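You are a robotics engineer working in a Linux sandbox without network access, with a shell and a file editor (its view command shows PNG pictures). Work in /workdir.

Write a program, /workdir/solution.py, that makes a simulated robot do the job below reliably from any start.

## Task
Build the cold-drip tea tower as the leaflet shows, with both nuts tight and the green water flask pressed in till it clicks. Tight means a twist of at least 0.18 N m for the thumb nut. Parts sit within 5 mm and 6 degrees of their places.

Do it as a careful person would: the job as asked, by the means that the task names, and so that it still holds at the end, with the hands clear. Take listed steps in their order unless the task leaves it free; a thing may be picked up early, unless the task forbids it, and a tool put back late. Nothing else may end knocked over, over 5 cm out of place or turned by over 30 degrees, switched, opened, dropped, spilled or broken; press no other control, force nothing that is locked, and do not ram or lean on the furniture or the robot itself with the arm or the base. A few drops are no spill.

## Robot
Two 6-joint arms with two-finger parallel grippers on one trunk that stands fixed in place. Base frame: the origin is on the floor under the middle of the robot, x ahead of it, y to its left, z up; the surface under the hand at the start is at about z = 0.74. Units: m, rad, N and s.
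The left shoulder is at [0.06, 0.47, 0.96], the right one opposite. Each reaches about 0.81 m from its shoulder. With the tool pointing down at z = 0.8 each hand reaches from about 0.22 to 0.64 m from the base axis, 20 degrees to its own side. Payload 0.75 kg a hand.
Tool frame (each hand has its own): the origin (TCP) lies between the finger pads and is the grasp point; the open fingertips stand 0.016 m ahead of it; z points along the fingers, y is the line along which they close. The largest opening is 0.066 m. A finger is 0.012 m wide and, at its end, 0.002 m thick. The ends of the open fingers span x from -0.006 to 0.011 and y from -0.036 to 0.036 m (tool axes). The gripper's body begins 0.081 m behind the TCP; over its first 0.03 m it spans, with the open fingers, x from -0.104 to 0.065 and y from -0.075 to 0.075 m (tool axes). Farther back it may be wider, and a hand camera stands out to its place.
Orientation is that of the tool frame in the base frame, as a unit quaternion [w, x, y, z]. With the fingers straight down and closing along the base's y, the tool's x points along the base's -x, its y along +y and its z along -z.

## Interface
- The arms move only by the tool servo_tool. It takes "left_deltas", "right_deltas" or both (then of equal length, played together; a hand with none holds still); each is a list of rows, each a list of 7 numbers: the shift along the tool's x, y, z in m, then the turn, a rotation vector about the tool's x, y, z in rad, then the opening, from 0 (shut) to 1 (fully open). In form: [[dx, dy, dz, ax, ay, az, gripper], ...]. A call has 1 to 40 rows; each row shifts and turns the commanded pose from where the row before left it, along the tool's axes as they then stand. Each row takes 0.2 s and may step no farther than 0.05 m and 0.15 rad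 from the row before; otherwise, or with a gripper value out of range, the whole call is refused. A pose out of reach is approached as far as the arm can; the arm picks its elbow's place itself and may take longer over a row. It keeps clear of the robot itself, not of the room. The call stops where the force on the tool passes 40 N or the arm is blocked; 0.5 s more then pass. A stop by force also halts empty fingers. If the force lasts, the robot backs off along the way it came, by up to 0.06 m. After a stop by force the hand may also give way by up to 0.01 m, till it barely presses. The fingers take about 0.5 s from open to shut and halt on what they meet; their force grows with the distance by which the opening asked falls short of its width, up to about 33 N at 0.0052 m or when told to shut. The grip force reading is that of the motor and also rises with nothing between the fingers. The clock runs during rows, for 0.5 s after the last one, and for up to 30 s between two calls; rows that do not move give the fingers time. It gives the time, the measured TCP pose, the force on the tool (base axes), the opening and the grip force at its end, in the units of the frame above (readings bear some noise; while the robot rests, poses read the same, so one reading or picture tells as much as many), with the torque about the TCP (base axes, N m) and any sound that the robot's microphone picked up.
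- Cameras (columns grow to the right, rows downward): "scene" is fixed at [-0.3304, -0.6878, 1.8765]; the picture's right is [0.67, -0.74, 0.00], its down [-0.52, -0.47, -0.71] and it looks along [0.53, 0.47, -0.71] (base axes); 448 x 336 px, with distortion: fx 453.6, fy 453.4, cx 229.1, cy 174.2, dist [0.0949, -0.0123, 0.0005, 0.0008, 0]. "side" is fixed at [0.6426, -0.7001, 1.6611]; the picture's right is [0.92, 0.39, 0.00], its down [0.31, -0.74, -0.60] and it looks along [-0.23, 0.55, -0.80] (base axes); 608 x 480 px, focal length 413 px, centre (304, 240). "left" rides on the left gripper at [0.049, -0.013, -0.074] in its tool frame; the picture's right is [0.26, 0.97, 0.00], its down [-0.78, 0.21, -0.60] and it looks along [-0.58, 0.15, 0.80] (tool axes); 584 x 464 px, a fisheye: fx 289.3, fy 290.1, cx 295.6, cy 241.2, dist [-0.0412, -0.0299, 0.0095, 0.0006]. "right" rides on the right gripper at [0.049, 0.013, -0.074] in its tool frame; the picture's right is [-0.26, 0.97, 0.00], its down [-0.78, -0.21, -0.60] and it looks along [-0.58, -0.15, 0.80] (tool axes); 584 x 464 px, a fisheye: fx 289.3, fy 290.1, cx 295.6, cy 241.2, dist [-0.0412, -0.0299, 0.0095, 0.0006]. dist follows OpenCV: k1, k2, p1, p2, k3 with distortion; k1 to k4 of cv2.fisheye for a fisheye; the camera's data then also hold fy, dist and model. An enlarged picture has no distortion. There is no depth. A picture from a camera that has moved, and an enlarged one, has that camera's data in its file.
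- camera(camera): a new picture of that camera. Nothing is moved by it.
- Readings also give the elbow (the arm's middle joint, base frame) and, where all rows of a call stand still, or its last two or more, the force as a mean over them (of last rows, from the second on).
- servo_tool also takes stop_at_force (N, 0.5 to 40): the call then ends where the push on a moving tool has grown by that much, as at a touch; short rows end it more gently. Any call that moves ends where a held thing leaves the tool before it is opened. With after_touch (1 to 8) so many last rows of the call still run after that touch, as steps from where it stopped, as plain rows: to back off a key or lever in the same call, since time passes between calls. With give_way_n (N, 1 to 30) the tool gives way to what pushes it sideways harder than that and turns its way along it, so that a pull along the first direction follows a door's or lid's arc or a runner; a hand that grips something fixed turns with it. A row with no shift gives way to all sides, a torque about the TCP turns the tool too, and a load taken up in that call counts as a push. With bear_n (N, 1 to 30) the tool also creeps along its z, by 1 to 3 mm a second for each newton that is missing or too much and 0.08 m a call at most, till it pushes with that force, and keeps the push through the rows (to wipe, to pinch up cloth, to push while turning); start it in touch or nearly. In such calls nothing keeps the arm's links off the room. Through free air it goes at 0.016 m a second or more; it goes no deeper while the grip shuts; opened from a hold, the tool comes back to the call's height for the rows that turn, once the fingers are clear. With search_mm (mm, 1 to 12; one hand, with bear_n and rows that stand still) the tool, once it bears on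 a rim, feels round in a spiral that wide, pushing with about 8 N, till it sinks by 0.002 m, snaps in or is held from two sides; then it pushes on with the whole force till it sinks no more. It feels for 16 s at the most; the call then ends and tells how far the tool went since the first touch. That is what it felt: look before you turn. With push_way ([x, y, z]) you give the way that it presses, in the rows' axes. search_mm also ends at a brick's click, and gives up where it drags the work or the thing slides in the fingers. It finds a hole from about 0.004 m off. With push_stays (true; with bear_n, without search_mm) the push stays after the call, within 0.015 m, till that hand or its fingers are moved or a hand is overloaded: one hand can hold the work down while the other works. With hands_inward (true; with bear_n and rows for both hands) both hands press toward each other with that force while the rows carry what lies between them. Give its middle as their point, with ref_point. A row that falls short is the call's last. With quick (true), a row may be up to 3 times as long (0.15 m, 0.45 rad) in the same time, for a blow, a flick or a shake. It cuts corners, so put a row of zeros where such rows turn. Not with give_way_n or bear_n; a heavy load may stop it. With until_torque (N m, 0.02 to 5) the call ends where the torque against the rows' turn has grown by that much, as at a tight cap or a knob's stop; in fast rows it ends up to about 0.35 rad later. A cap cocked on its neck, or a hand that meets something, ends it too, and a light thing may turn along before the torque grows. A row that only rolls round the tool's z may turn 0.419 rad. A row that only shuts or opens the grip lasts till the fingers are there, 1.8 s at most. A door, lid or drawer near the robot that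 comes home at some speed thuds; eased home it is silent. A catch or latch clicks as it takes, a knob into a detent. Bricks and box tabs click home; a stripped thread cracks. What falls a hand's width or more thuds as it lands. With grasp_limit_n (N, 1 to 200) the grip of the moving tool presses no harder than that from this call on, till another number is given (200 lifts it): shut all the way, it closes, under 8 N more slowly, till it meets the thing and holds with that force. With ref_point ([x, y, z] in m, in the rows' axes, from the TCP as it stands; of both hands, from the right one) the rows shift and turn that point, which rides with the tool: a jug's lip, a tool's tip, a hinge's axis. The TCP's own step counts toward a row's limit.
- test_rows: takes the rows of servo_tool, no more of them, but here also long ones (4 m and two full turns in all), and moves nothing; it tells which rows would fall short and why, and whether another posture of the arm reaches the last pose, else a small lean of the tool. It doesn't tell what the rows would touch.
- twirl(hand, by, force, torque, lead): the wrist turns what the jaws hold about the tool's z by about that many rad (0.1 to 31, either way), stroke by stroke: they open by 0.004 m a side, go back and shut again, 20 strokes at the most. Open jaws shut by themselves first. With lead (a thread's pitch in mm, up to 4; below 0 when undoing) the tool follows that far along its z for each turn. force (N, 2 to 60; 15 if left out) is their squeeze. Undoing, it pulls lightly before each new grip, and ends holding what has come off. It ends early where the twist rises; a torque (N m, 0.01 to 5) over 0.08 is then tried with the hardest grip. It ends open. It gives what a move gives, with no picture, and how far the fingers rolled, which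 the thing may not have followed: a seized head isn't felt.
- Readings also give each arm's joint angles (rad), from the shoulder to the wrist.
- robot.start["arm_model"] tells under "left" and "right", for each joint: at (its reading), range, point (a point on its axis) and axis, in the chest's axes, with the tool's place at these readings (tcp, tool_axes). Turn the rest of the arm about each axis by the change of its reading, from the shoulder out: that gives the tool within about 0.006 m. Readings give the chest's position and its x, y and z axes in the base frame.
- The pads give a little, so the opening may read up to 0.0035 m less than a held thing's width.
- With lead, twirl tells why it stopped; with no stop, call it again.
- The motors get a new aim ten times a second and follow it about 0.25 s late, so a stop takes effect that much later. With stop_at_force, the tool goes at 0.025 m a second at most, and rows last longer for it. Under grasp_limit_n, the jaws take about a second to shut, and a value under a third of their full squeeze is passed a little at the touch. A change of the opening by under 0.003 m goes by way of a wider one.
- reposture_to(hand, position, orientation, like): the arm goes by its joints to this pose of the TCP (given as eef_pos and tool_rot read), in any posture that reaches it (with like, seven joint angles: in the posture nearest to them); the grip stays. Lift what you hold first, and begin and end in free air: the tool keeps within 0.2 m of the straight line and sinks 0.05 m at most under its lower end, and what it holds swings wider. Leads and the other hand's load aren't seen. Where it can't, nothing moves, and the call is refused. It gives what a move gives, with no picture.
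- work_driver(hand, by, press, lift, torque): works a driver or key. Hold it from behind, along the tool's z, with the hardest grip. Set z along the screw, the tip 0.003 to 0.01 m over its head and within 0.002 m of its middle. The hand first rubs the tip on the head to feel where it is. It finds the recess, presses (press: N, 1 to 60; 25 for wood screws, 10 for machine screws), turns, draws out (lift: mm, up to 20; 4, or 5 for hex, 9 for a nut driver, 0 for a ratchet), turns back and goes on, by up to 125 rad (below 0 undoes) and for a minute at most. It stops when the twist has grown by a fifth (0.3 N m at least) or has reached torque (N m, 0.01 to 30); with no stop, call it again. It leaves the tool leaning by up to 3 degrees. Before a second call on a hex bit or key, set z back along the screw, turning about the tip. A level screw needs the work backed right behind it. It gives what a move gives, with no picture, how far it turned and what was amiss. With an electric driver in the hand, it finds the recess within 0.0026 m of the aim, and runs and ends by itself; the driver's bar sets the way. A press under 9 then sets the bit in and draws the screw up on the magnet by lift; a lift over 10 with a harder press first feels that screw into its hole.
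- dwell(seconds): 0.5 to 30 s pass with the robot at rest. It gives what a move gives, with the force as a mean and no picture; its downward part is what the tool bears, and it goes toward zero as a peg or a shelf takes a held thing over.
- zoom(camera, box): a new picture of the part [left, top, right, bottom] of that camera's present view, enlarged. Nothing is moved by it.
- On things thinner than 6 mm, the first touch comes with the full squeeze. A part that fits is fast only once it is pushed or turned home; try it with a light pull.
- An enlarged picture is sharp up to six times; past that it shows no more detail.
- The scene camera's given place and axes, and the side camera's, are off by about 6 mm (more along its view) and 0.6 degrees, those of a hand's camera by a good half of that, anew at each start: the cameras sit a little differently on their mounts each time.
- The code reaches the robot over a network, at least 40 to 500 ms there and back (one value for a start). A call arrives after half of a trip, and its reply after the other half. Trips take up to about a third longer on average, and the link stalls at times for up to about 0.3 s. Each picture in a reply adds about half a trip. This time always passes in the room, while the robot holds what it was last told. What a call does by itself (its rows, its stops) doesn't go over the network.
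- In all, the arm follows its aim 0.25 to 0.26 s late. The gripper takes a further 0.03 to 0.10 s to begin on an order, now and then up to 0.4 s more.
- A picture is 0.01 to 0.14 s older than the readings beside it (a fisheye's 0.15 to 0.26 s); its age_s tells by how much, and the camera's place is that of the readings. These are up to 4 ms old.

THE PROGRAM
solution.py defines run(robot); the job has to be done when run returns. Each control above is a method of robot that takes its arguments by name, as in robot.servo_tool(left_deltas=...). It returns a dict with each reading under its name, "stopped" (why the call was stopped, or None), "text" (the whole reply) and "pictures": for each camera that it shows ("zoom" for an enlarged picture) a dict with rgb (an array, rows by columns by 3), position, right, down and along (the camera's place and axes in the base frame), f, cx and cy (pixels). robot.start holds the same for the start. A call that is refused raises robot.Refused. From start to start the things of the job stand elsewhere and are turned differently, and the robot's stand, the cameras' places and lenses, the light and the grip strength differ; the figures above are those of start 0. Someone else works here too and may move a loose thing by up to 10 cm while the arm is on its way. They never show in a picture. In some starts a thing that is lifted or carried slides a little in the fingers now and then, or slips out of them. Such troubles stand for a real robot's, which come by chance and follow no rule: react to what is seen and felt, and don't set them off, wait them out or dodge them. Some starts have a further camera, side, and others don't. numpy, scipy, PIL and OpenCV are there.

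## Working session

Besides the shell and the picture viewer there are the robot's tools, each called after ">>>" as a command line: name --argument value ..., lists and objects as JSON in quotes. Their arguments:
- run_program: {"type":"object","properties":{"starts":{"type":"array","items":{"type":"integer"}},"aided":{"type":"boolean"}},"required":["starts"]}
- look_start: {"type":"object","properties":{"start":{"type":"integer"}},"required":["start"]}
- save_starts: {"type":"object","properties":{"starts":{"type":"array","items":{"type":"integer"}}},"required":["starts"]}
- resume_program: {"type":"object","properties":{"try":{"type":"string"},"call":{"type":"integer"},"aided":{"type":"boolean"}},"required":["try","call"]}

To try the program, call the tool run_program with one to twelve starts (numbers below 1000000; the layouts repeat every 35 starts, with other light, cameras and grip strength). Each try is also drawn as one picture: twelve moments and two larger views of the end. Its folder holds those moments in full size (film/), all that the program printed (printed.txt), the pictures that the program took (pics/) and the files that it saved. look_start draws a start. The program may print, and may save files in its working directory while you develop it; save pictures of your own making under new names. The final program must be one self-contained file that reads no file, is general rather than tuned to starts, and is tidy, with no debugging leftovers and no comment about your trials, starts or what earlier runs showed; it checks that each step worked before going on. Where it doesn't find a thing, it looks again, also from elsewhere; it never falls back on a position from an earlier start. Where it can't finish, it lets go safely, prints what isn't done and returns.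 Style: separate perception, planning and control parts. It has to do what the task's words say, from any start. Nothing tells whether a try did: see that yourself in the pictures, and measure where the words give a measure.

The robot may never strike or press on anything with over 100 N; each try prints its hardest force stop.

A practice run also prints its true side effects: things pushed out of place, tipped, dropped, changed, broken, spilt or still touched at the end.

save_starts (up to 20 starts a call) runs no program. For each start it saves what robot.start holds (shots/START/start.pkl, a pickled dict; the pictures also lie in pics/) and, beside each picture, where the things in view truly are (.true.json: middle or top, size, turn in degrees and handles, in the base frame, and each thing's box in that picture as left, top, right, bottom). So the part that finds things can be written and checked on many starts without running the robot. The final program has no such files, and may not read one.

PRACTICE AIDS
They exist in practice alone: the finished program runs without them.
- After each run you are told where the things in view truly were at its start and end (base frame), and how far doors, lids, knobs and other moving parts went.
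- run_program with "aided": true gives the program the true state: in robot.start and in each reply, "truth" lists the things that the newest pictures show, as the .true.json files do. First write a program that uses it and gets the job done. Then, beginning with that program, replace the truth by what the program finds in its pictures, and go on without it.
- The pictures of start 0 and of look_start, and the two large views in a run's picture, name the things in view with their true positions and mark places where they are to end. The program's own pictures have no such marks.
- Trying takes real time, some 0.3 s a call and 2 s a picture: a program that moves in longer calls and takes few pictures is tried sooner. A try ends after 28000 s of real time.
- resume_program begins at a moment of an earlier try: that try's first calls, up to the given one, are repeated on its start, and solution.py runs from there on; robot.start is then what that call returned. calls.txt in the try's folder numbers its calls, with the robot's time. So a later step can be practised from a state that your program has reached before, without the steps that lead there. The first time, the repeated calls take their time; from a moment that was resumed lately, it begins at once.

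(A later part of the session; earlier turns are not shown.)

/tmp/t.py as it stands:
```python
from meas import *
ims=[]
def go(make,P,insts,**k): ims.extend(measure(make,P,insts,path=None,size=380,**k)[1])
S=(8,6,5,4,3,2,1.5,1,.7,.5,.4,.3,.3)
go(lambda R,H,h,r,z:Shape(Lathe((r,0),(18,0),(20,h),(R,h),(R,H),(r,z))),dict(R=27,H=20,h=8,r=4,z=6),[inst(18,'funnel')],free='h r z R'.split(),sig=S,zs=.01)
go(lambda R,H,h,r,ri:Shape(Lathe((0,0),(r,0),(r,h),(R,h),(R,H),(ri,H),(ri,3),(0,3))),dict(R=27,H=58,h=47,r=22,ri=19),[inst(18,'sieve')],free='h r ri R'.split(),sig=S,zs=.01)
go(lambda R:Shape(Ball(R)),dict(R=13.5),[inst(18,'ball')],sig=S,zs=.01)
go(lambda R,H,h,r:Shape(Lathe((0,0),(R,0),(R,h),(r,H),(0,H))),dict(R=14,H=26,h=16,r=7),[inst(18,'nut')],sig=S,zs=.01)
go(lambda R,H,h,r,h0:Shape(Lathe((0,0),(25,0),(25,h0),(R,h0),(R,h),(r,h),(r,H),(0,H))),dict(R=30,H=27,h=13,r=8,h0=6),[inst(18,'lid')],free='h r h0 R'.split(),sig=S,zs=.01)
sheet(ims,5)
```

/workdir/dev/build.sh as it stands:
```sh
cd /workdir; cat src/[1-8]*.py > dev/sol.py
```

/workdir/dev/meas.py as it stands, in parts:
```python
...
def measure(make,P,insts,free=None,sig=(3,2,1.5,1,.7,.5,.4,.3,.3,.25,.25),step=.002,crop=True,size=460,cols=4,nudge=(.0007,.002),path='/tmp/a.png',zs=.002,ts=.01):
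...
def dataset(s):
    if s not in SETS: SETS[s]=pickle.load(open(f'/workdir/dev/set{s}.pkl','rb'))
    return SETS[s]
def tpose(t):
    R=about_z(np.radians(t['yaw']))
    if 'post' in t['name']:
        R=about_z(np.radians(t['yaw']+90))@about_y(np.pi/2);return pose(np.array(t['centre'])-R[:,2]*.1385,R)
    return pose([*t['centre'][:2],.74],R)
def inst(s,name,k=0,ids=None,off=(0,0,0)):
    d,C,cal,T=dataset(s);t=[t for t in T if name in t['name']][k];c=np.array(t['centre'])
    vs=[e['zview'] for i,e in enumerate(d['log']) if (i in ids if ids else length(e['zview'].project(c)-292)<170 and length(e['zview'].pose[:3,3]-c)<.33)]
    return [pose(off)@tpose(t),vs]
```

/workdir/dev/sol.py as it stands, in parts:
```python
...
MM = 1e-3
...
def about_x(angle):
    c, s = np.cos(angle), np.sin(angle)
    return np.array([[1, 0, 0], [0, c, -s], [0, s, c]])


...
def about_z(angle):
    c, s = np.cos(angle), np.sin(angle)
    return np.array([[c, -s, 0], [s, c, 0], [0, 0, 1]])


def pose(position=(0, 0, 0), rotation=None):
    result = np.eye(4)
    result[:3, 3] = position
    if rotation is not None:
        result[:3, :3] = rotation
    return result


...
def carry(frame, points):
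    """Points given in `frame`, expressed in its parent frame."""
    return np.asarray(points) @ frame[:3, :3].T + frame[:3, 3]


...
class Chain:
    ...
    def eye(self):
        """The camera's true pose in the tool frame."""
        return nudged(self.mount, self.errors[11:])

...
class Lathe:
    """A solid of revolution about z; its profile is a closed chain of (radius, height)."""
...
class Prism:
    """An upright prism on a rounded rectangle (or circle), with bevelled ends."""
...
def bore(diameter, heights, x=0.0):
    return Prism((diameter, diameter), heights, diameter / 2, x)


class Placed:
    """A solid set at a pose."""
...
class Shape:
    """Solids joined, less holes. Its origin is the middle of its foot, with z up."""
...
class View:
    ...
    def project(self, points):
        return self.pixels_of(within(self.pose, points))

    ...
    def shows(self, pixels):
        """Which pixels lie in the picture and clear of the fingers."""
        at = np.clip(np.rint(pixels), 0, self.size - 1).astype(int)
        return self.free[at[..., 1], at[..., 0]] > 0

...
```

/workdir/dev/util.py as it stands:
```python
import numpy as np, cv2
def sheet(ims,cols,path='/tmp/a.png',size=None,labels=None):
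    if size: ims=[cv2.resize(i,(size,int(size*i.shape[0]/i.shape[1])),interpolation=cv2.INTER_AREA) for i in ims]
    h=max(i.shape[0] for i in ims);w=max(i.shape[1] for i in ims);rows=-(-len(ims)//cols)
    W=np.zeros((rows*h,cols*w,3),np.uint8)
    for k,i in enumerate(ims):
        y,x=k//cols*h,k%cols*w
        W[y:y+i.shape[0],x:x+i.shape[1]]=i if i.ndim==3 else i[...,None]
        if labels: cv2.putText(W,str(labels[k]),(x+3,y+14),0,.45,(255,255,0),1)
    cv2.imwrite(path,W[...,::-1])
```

View /tmp/a.png

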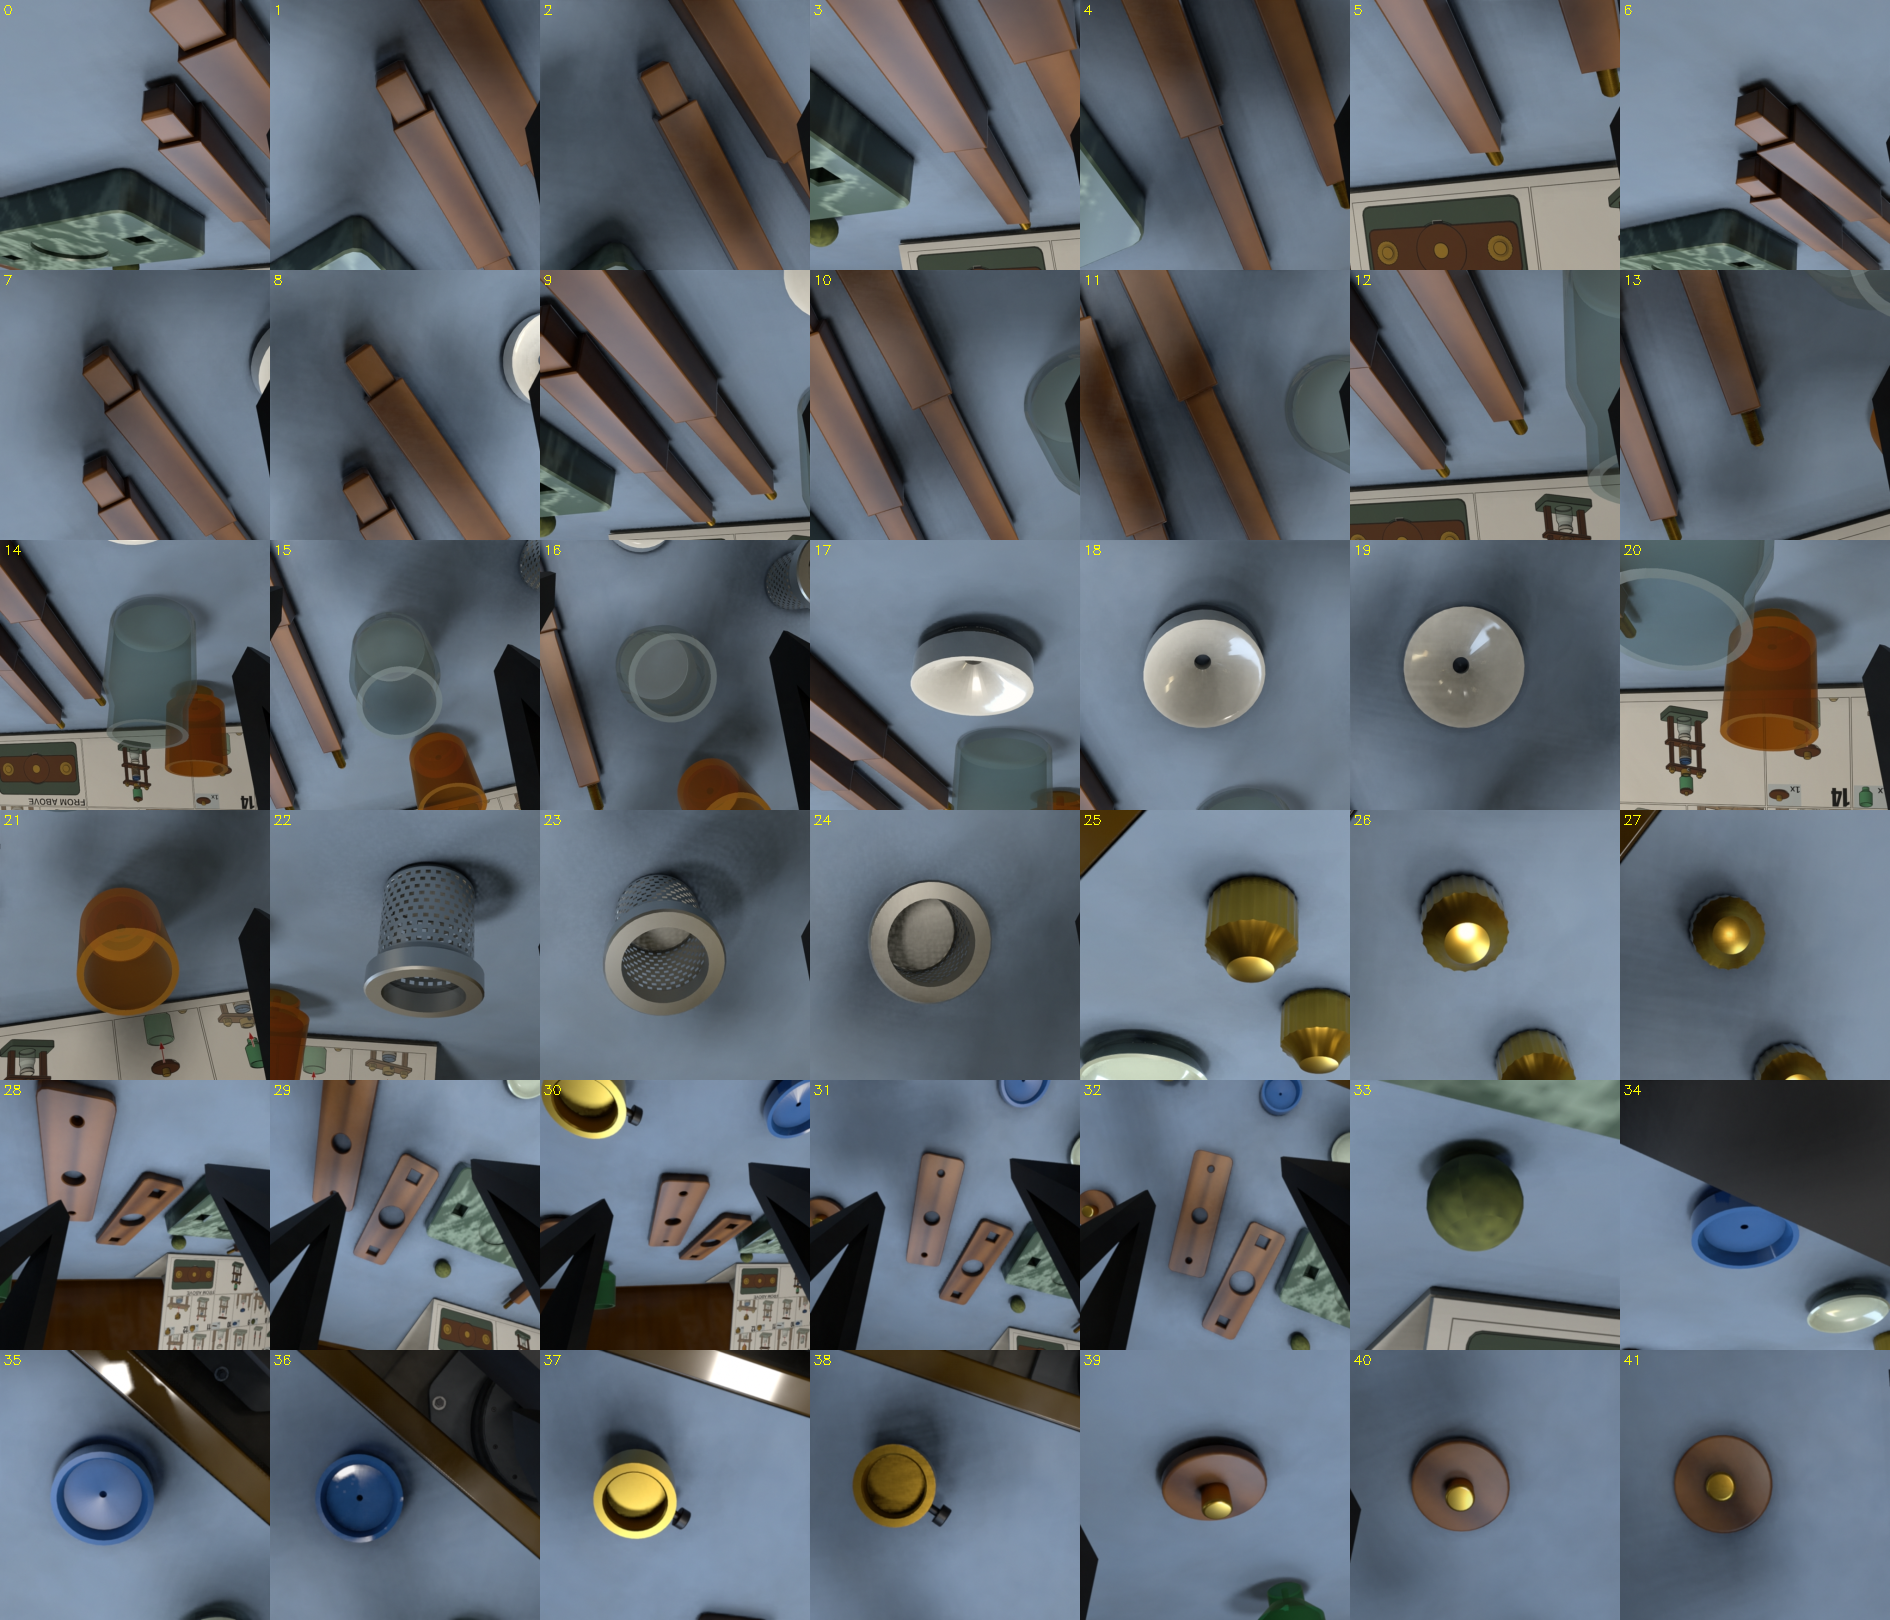

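```bash
cd /workdir && cat > p <<'E'
#!/bin/sh
sh /workdir/dev/build.sh
OMP_NUM_THREADS=1 OPENBLAS_NUM_THREADS=1 PYTHONPATH=$PYTHONPATH:/workdir/dev exec python "$@"
E
chmod +x p; rm /tmp/a.png; time ./p /tmp/t.py
```

```text
{'R': '26.86±0.09', 'h': '8.05±0.09', 'r': '3.87±0.06', 'z': '5.00±0.15'} [0.96 0.99 0.99]
   moved [array([-1.5 ,  6.24,  0.34, -4.76, -5.07, -1.58])]
{'R': '25.79±0.08', 'h': '47.33±0.08', 'r': '19.52±0.07', 'ri': '18.87±0.06'} [0.86 0.85 0.94]
   moved [array([ -4.33,   6.71,   0.87, -12.26,   0.3 ,   7.52])]
{'R': '13.72±0.78'} [1.]
   moved [array([ 1.34,  8.31,  2.4 , -0.03,  0.  ,  0.02])]
{'R': '17.58±0.11', 'H': '26.00±3.00', 'h': '18.42±0.29', 'r': '7.00±3.00'} [0.52 0.47 0.51]
   moved [array([-0.97, -3.14,  3.25,  2.14, -0.09,  0.57])]
{'R': '30.29±0.17', 'h': '10.85±0.21', 'r': '7.86±0.06', 'h0': '3.35±0.23'} [0.49 0.78 0.96]
   moved [array([ 8.57,  7.55, -0.82,  3.84, -9.87,  6.5 ])]
real	0m3.676s
user	0m3.374s
sys	0m0.416s
```

View /tmp/a.png

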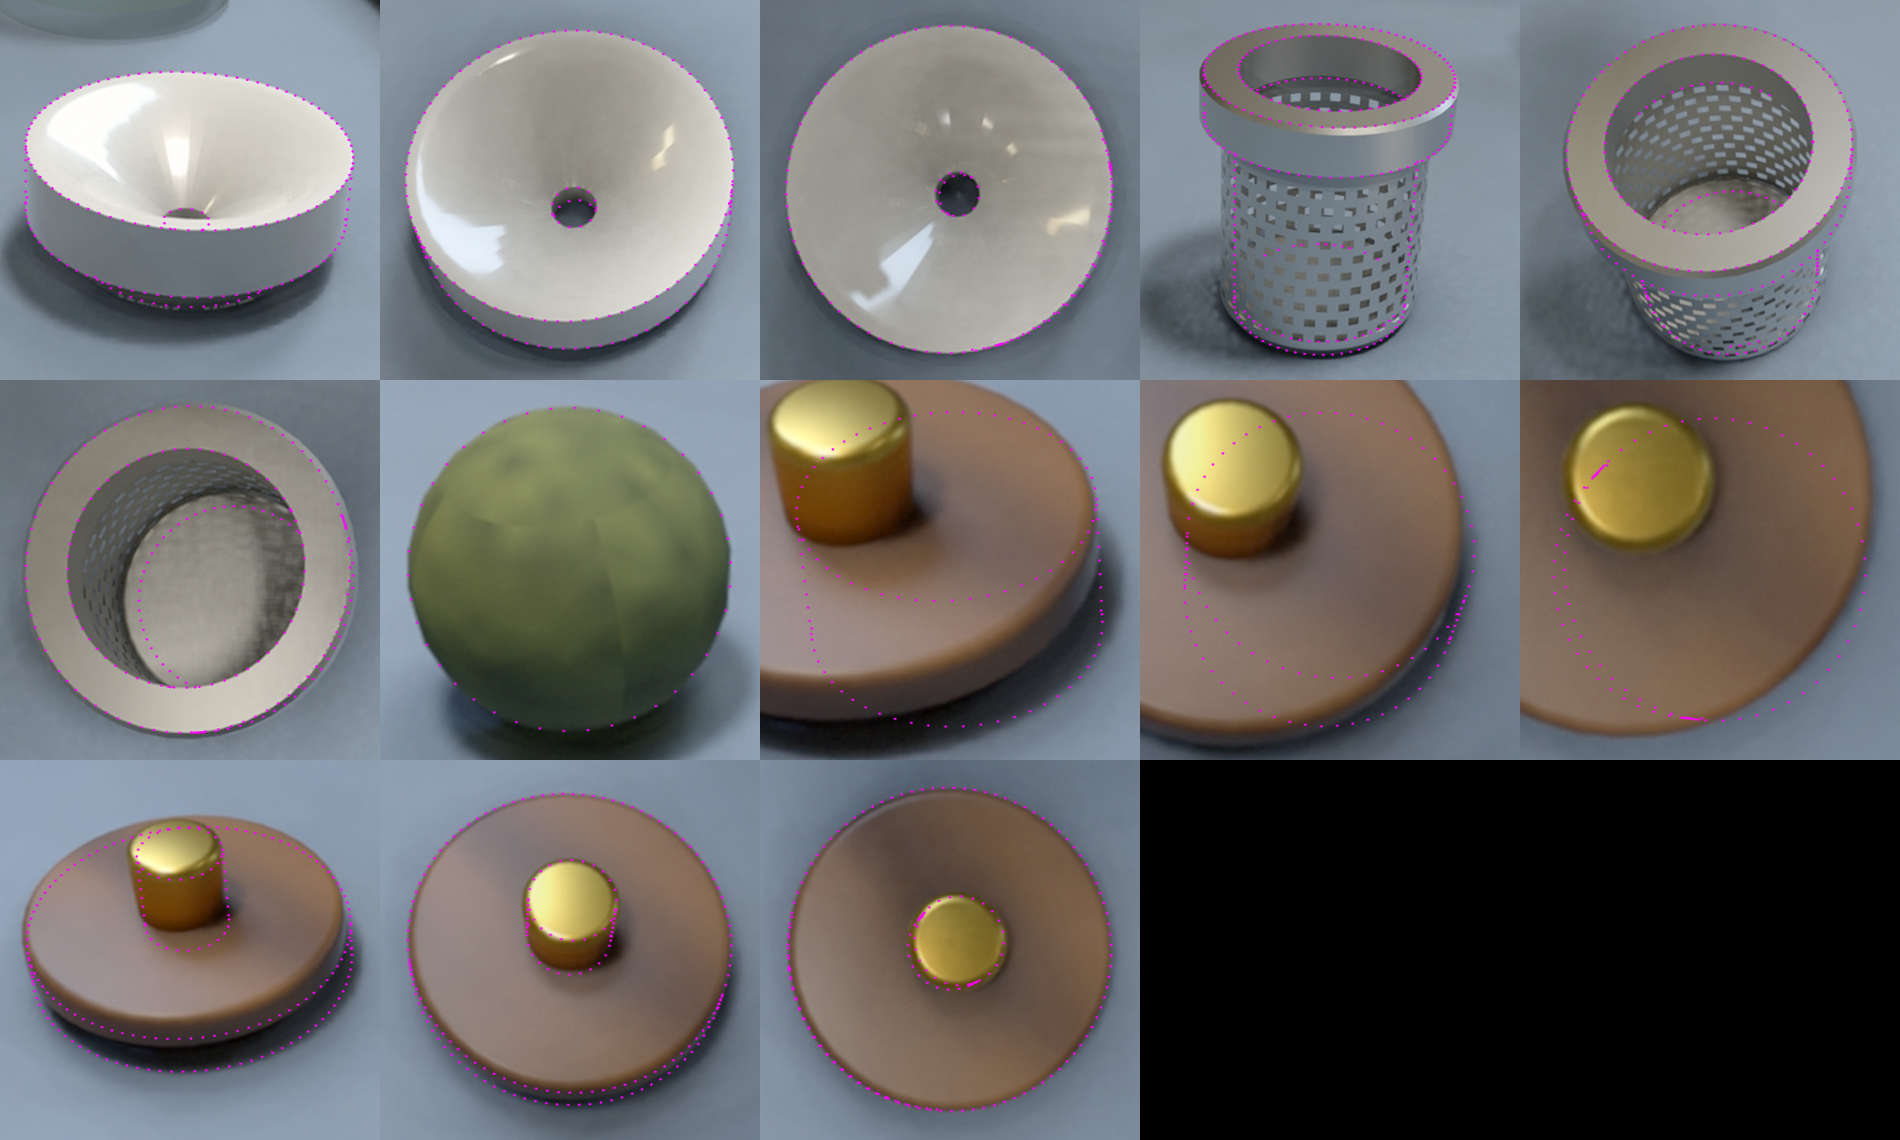

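```bash
cd /workdir && python - <<'E'
s=open('dev/meas.py').read()
s=s.replace("    return [pose(off)@tpose(t),vs]","    G=pose([.0025,.0002,0],about_z(.0155)) if s==18 else np.eye(4)\n    return [pose(off)@G@tpose(t),vs]")
open('dev/meas.py','w').write(s)
E
cat > /tmp/t.py <<'E'
from meas import *
ims=[]
def go(make,P,insts,n=2,**k): ims.extend(measure(make,P,insts,path=None,size=380,**k)[1][:n])
S=(2,1.5,1,.7,.5,.4,.3,.3,.25)
go(lambda R,H,h,r,ri,c:Shape(Lathe((0,0),(r-1,0),(r,2),(r,h),(R,h),(R,H-c),(R-c,H),(ri,H),(ri,h),(r-1,h-1),(r-1,2),(0,2))),dict(R=27,H=58,h=47.4,r=21.5,ri=19,c=1),[inst(18,'sieve')],free='h ri R c'.split(),sig=S,n=1)
go(lambda R,H,h,r:Shape(Lathe((0,0),(R,0),(R,h),(r,H),(0,26))),dict(R=13.5,H=25,h=16,r=7),[inst(18,'thumb nut')],sig=S)
go(lambda R,H,h,r,h0,h1:Shape(Lathe((0,0),(25,0),(25,h0),(R,h0),(R,h),(r,h1),(r,H),(0,H))),dict(R=30,H=26.5,h=12.5,h1=13,r=8,h0=7),[inst(18,'lid')],free='h h1 r h0 R'.split(),sig=S[2:],n=1)
go(lambda R,H,h1,h2,r,ri,f,fz:Shape(Lathe((0,0),(f,0),(R,fz),(R,h1),(r,h2),(r,H),(ri,H),(ri,h2),(R-3.5,h1),(R-3.5,5),(0,5))),dict(R=30.5,H=85,h1=55,h2=68,r=25,ri=21.5,f=27,fz=4),[inst(18,'carafe')],free='R h1 h2 r ri f fz'.split(),sig=S,n=3)
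go(lambda R,H,h1,h2,r,ri,f:Shape(Lathe((0,0),(r-1,0),(r,h1),(f,h1),(R,h2),(R,H),(ri,H),(ri,15),(0,15))),dict(R=27,H=75,h1=10,h2=14,r=15,ri=23.5,f=24),[inst(18,'chamber')],free='R h1 h2 r ri f'.split(),sig=S)
go(lambda R,H,h1,h2,r,ri:Shape(Lathe((0,0),(r,0),(r,h1),(R,h1),(R,H),(ri,H),(ri,h2),(0,h2-1))),dict(R=26,H=17,h1=5,h2=9,r=17,ri=23),[inst(18,'spreader',ids=[35,36])],free='R h1 h2 ri'.split(),sig=S)
def drip(R,H,h1,h2,r,ri,kz,k0,k1,kr): return Shape(Lathe((0,0),(r,0),(r,h1),(R,h1),(R,H),(ri,H),(ri,h2),(0,h2)),Placed(Lathe((0,20),(2.5,20),(2.5,k0),(kr,k0),(kr,k1),(0,k1)),pose([0,0,kz*MM],about_x(np.pi/2))))
I=inst(18,'dripper');I[0]=I[0]@pose([0,.006,0])
go(drip,dict(R=22,H=40,h1=14,h2=24,r=10,ri=17,kz=20,k0=28,k1=34,kr=6),[I],free='R h1 h2 ri kz k0 k1 kr'.split(),sig=S)
sheet(ims,5)
E
time ./p /tmp/t.py
```

```text
{'R': '26.72±0.05', 'h': '48.10±0.04', 'ri': '18.85±0.04', 'c': '0.96±0.02'} [0.96 0.98 0.93]
   moved [array([-0.17,  0.05,  0.72, -3.7 , -4.34, -4.3 ])]
{'R': '13.64±0.06', 'H': '24.49±2.28', 'h': '16.07±0.16', 'r': '6.40±1.96'} [0.96 1.   0.99]
   moved [array([ 0.19, -0.36,  0.6 , -6.  , -3.33, -3.72])]
{'R': '29.87±0.09', 'h': '12.83±0.10', 'h1': '13.08±0.16', 'r': '7.64±0.04', 'h0': '6.71±0.12'} [0.88 0.82 0.99]
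   moved [array([-0.32, -0.22,  0.67, -0.86, 10.36,  0.  ])]
{'R': '30.64±0.07', 'h1': '51.94±0.39', 'h2': '66.10±0.41', 'r': '25.07±0.08', 'ri': '21.49±0.07', 'f': '28.71±0.29', 'fz': '2.07±0.23'} [0.98 0.99 1.  ]
   moved [array([ 1.5 , -0.47, -0.59, -5.72, -4.34,  0.29])]
{'R': '26.87±0.16', 'h1': '5.43±0.91', 'h2': '15.18±0.52', 'r': '16.64±0.59', 'ri': '23.12±0.14', 'f': '21.46±0.88'} [0.94 0.9 ]
   moved [array([ 1.03, -0.5 ,  0.11, -4.99, -2.34,  0.16])]
{'R': '25.90±0.09', 'h1': '6.23±0.22', 'h2': '5.28±0.22', 'ri': '22.76±0.08'} [0.85 0.77]
   moved [array([ 0.39,  0.53,  0.67,  0.86, -6.66, -7.1 ])]
{'R': '22.09±0.16', 'h1': '17.50±0.38', 'h2': '23.50±0.38', 'ri': '17.38±0.13', 'kz': '25.32±0.44', 'k0': '27.87±0.23', 'k1': '33.38±0.27', 'kr': '5.68±0.08'} [0.91 0.94]
   moved [array([ -0.28,   1.08,  -0.75,  -0.86, -11.6 ,  -2.33])]
real	0m3.811s
user	0m3.763s
sys	0m0.424s
```

View /tmp/a.png

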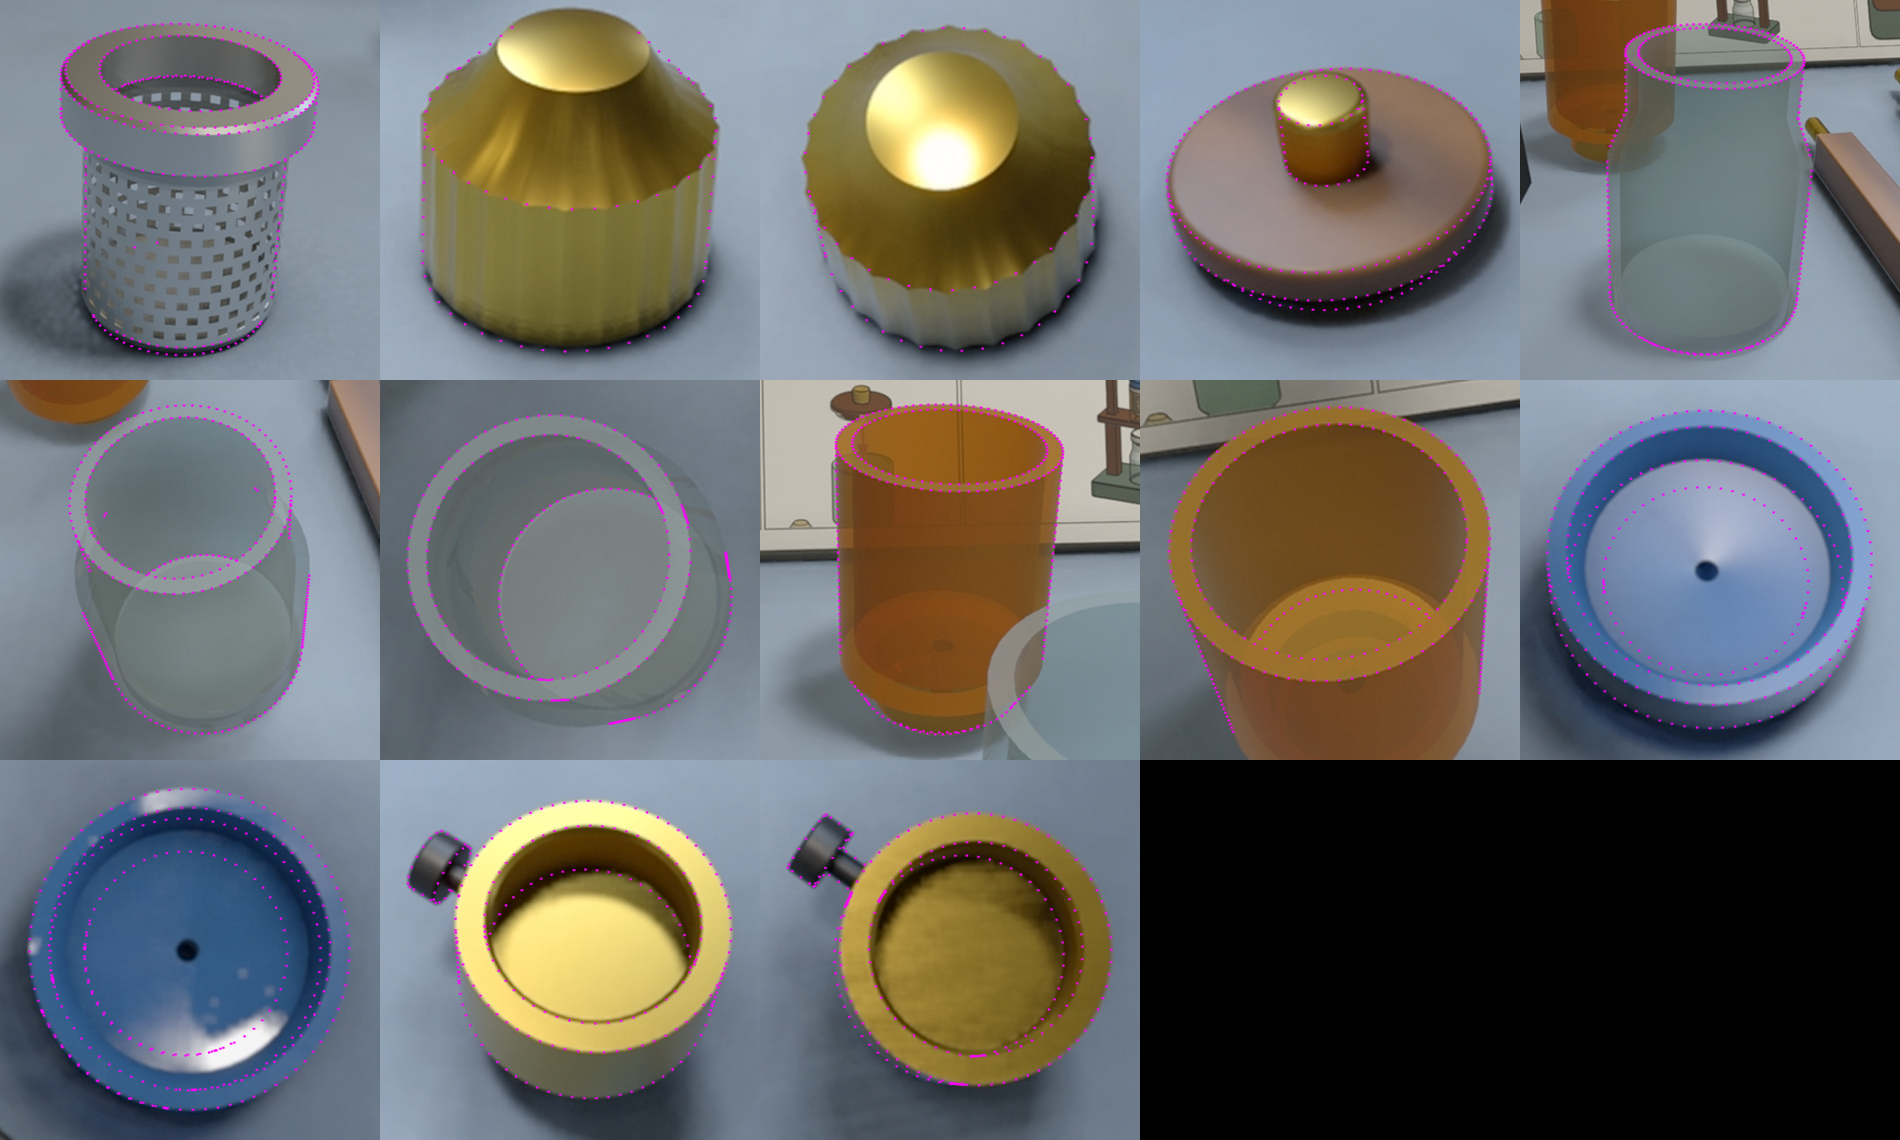

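```bash
cd /workdir && cat > /tmp/t.py <<'E'
from meas import *
ims=[]
def go(make,P,insts,n=(0,1),**k): r=measure(make,P,insts,path=None,size=470,**k)[1];ims.extend(r[i] for i in n)
S=(3,2,1.5,1,.7,.5,.4,.3,.3,.25)
def post(t,W,w,z1,z2,z3,r,H): return Shape(Prism((t,t),(0,z1+2),1,bevel=1),Prism((W,W),(z1,z2),1,bevel=1),Prism((w,w),(z2-2,z3),1,bevel=1),Lathe((0,z3-2),(r,z3-2),(r,H),(0,H)))
go(post,dict(t=16,W=22,w=16,z1=20,z2=150,z3=255,r=4,H=277),[inst(18,'post',0,ids=range(14)),inst(18,'post',1,ids=range(14))],n=(1,4,5),sig=(5,4)+S,free='t W w z1 z2 z3 r'.split())
def sq(L,W,H,c,s,x,D): return Shape(Prism((L,W),(0,H),c,bevel=1),holes=[Prism((s,s),(0,H),0,x),Prism((s,s),(0,H),0,-x),bore(D,(0,H))])
go(sq,dict(L=180,W=56,H=12,c=8,s=19,x=68,D=36),[inst(18,'square',ids=range(28,33))],sig=S,n=(1,4))
def ro(L,W,H,c,s,x,D): return Shape(Prism((L,W),(0,H),c,bevel=1),holes=[bore(s,(0,H),x),bore(s,(0,H),-x),bore(D,(0,H))])
go(ro,dict(L=180,W=56,H=12,c=8,s=11,x=68,D=24),[inst(18,'round',ids=range(28,33))],sig=S,n=(3,))
def pl(L,W,H,c,s,x,D,d,y): return Shape(Prism((L,W),(0,H),c,bevel=2),holes=[Prism((s,s),(8,H),0,x),Prism((s,s),(8,H),0,-x),bore(D,(d,H))])
d,C,cal,T=dataset(18)
Tp=pose([.0025,.0002,0],about_z(.0155))@pose([.48,0,.74],about_z(-np.pi/2))
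vs=[e['view'] for e in d['log'] if e['view'].shows(e['view'].project(carry(Tp,[[x,y,.03] for x in(-.07,0,.07) for y in (-.04,.04)]))).mean()>.8]
print(len(vs))
go(pl,dict(L=190,W=110,H=30,c=10,s=18,x=68,D=65,d=25,y=0),[[Tp,vs]],sig=S,n=(0,-1))
for s in (17,12):
  d,C,cal,T=dataset(s)
  for e in d['log']:
    if 'flask' in str({k:v for k,v in e.items() if isinstance(v,(str,tuple))}) : ims.append(cv2.resize(((e['zview'].rgb/255.)**.7*255).astype(np.uint8),(470,470))[::-1,::-1])
print(d['log'][0].keys())
sheet(ims[:12],4)
E
time ./p /tmp/t.py
```

```text
{'t': '16.49±0.04', 'W': '22.04±0.03', 'w': '16.60±0.02', 'z1': '22.47±0.05', 'z2': '148.78±0.14', 'z3': '252.06±0.16', 'r': '3.82±0.03'} [0.93 0.95 0.92 0.86 0.92 0.91 0.85 0.91 0.92 0.92 0.79 0.92 0.88 0.98 1.   0.96 0.91 0.77 0.93 1.   0.93 0.93 0.97 0.9  0.91 0.81 0.94 0.89]
   moved [array([ 1.2 , -0.26,  0.4 ,  7.18,  1.02, -4.9 ]), array([ 1.28,  0.46,  0.59,  5.63,  3.89, -2.95])]
{'L': '180.30±0.64', 'W': '56.59±0.19', 'H': '11.12±0.08', 'c': '8.87±0.20', 's': '16.98±0.11', 'x': '67.87±0.25', 'D': '37.51±0.16'} [0.84 0.75 0.8  0.92 0.85]
   moved [array([  1.22,   0.62,   0.61, -14.72,  -6.59,  -1.95])]
{'L': '178.36±0.58', 'W': '55.24±0.17', 'H': '12.95±0.16', 'c': '8.50±0.18', 's': '10.13±0.13', 'x': '67.60±0.23', 'D': '23.08±0.13'} [0.79 0.93 0.66 0.82 0.87]
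   moved [array([-0.52,  0.03,  1.7 , -3.69, -5.07, -1.32])]
8
{'L': '189.92±0.27', 'W': '109.89±0.23', 'H': '28.28±0.08', 'c': '12.17±0.27', 's': '15.96±0.17', 'x': '67.73±0.14', 'D': '63.86±0.16', 'd': '22.49±0.12', 'y': '0.00±3.00'} [0.87 0.79 0.74 0.83 0.83 0.76 0.76 0.82]
   moved [array([-0.76,  0.27,  2.62, -4.77, -7.71, -0.7 ])]
dict_keys(['h', 'name', 't', 'cmd', 'r', 'pic', 'zoom', 'view', 'zview'])
real	0m26.139s
user	0m25.431s
sys	0m0.759s
```

View /tmp/a.png

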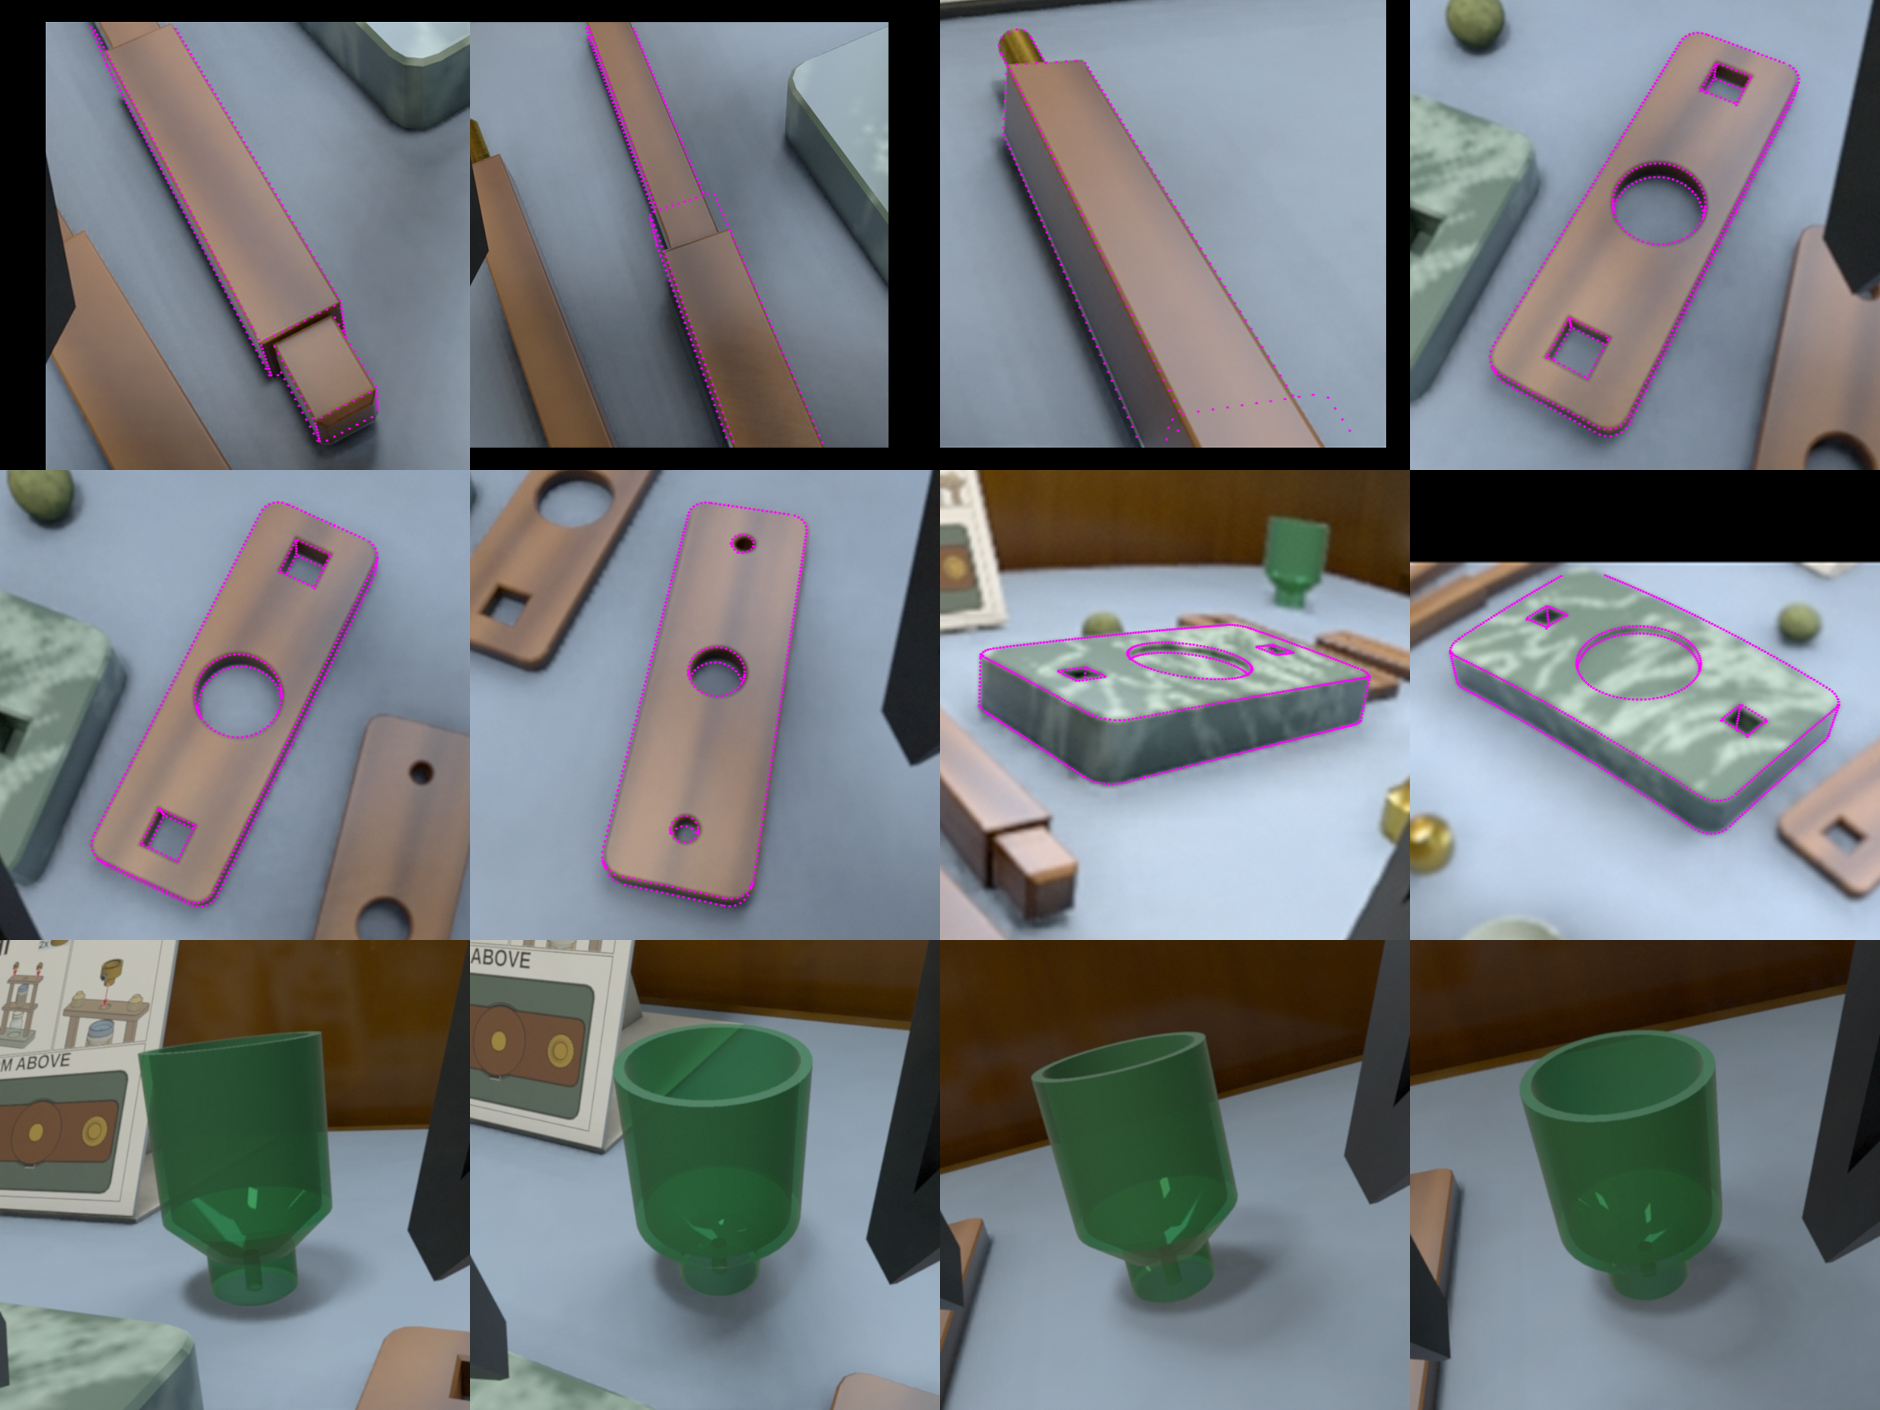

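```bash
cd /workdir && cat > /tmp/t.py <<'E'
from meas import *
ims=[]
def go(make,P,insts,n=(0,1),**k): r=measure(make,P,insts,path=None,size=470,**k)[1];ims.extend(r[i] for i in n)
S=(2,1.5,1,.7,.5,.4,.3,.3,.25)
def post(t,W,w,z1,z2,z3,r,H,z0): return Shape(Prism((t,t),(z0,z1+2),.5,bevel=.5),Prism((W,W),(z1,z2),.5,bevel=.5),Prism((w,w),(z2-2,z3),.5,bevel=.5),Lathe((0,z3-2),(r,z3-2),(r,H),(0,H)))
go(post,dict(t=16,W=22,w=16,z1=22,z2=131,z3=252,r=4,H=276.5,z0=1.5),[inst(18,'post',0,ids=[1,2,4,5]),inst(18,'post',1,ids=[7,8,10,11,12,13])],n=(1,2),sig=S,step=.003)
d,C,cal,T=dataset(17)
ids=[i for i,e in enumerate(d['log']) if 'flask' in e['name']];print(ids,[e['name'][:9] for e in d['log']])
I=inst(17,'flask',ids=ids)
fl=lambda R,H,h1,h2,r,ri:Shape(Lathe((0,0),(r,0),(r,h1),(R,h2),(R,H),(ri,H),(ri,h2+1),(3,h1),(0,h1)));P=dict(R=30,H=88,h1=16,h2=32,r=15,ri=26.5)
measure(fl,P,[I],free=[],sig=(15,12,10,8,6,5,4,3,2,2),zs=.02,path=None,nudge=(.002,.003))
go(fl,P,[I],free='h1 h2 r ri'.split(),sig=S,nudge=(.003,.005),n=(0,))
print(d.keys(),[ (type(g),g.keys() if hasattr(g,'keys') else len(g)) for g in d['grip']])
for g in d['grip']:
    p=g['zoom'] if 'zoom' in g else g['pic']
    ims.append(cv2.resize(((p['rgb']/255.)**.45*255).astype(np.uint8),(470,470)))
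sheet(ims[:12],4)
E
time ./p /tmp/t.py
```

```text
{'t': '16.02±0.08', 'W': '21.97±0.08', 'w': '16.21±0.07', 'z1': '22.26±1.40', 'z2': '133.14±1.37', 'z3': '250.71±1.42', 'r': '3.78±0.05', 'H': '275.05±1.47', 'z0': '1.86±1.41'} [0.91 0.97 0.99 0.78 0.92 0.95 0.99 0.98 1.   0.99]
   moved [array([ -0.17,   0.16,   1.83, -16.21,   2.25,  -3.65]), array([ 1.03,  0.16, -1.26,  8.3 , -2.02, -1.1 ])]
[18, 19] ['glass car', 'glass car', 'china fun', 'china fun', 'leaf cham', 'leaf cham', 'tall siev', 'brass dri', 'brass dri', 'square-ho', 'square-ho', 'round-hol', 'round-hol', 'drip spre', 'drip spre', 'drip spre', 'walnut li', 'walnut li', 'green wat', 'green wat', 'tiny dish']
{} [0.67 0.75]
   moved [array([-6.12, -0.35, -0.96, -4.  ,  4.11, -0.34])]
{'h1': '15.10±0.10', 'h2': '29.73±0.07', 'r': '15.56±0.07', 'ri': '26.44±0.05'} [0.93 0.99]
   moved [array([ 1.93,  0.87, -0.19,  0.75, -3.93, 10.87])]
dict_keys(['log', 'fixed', 'grip', 'start']) [(<class 'dict'>, dict_keys(['L', 'pic', 'zoom'])), (<class 'dict'>, dict_keys(['L', 'pic', 'zoom'])), (<class 'dict'>, dict_keys(['L', 'pic', 'zoom'])), (<class 'dict'>, dict_keys(['L', 'pic', 'zoom']))]
real	0m9.705s
user	0m9.390s
sys	0m0.354s
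```

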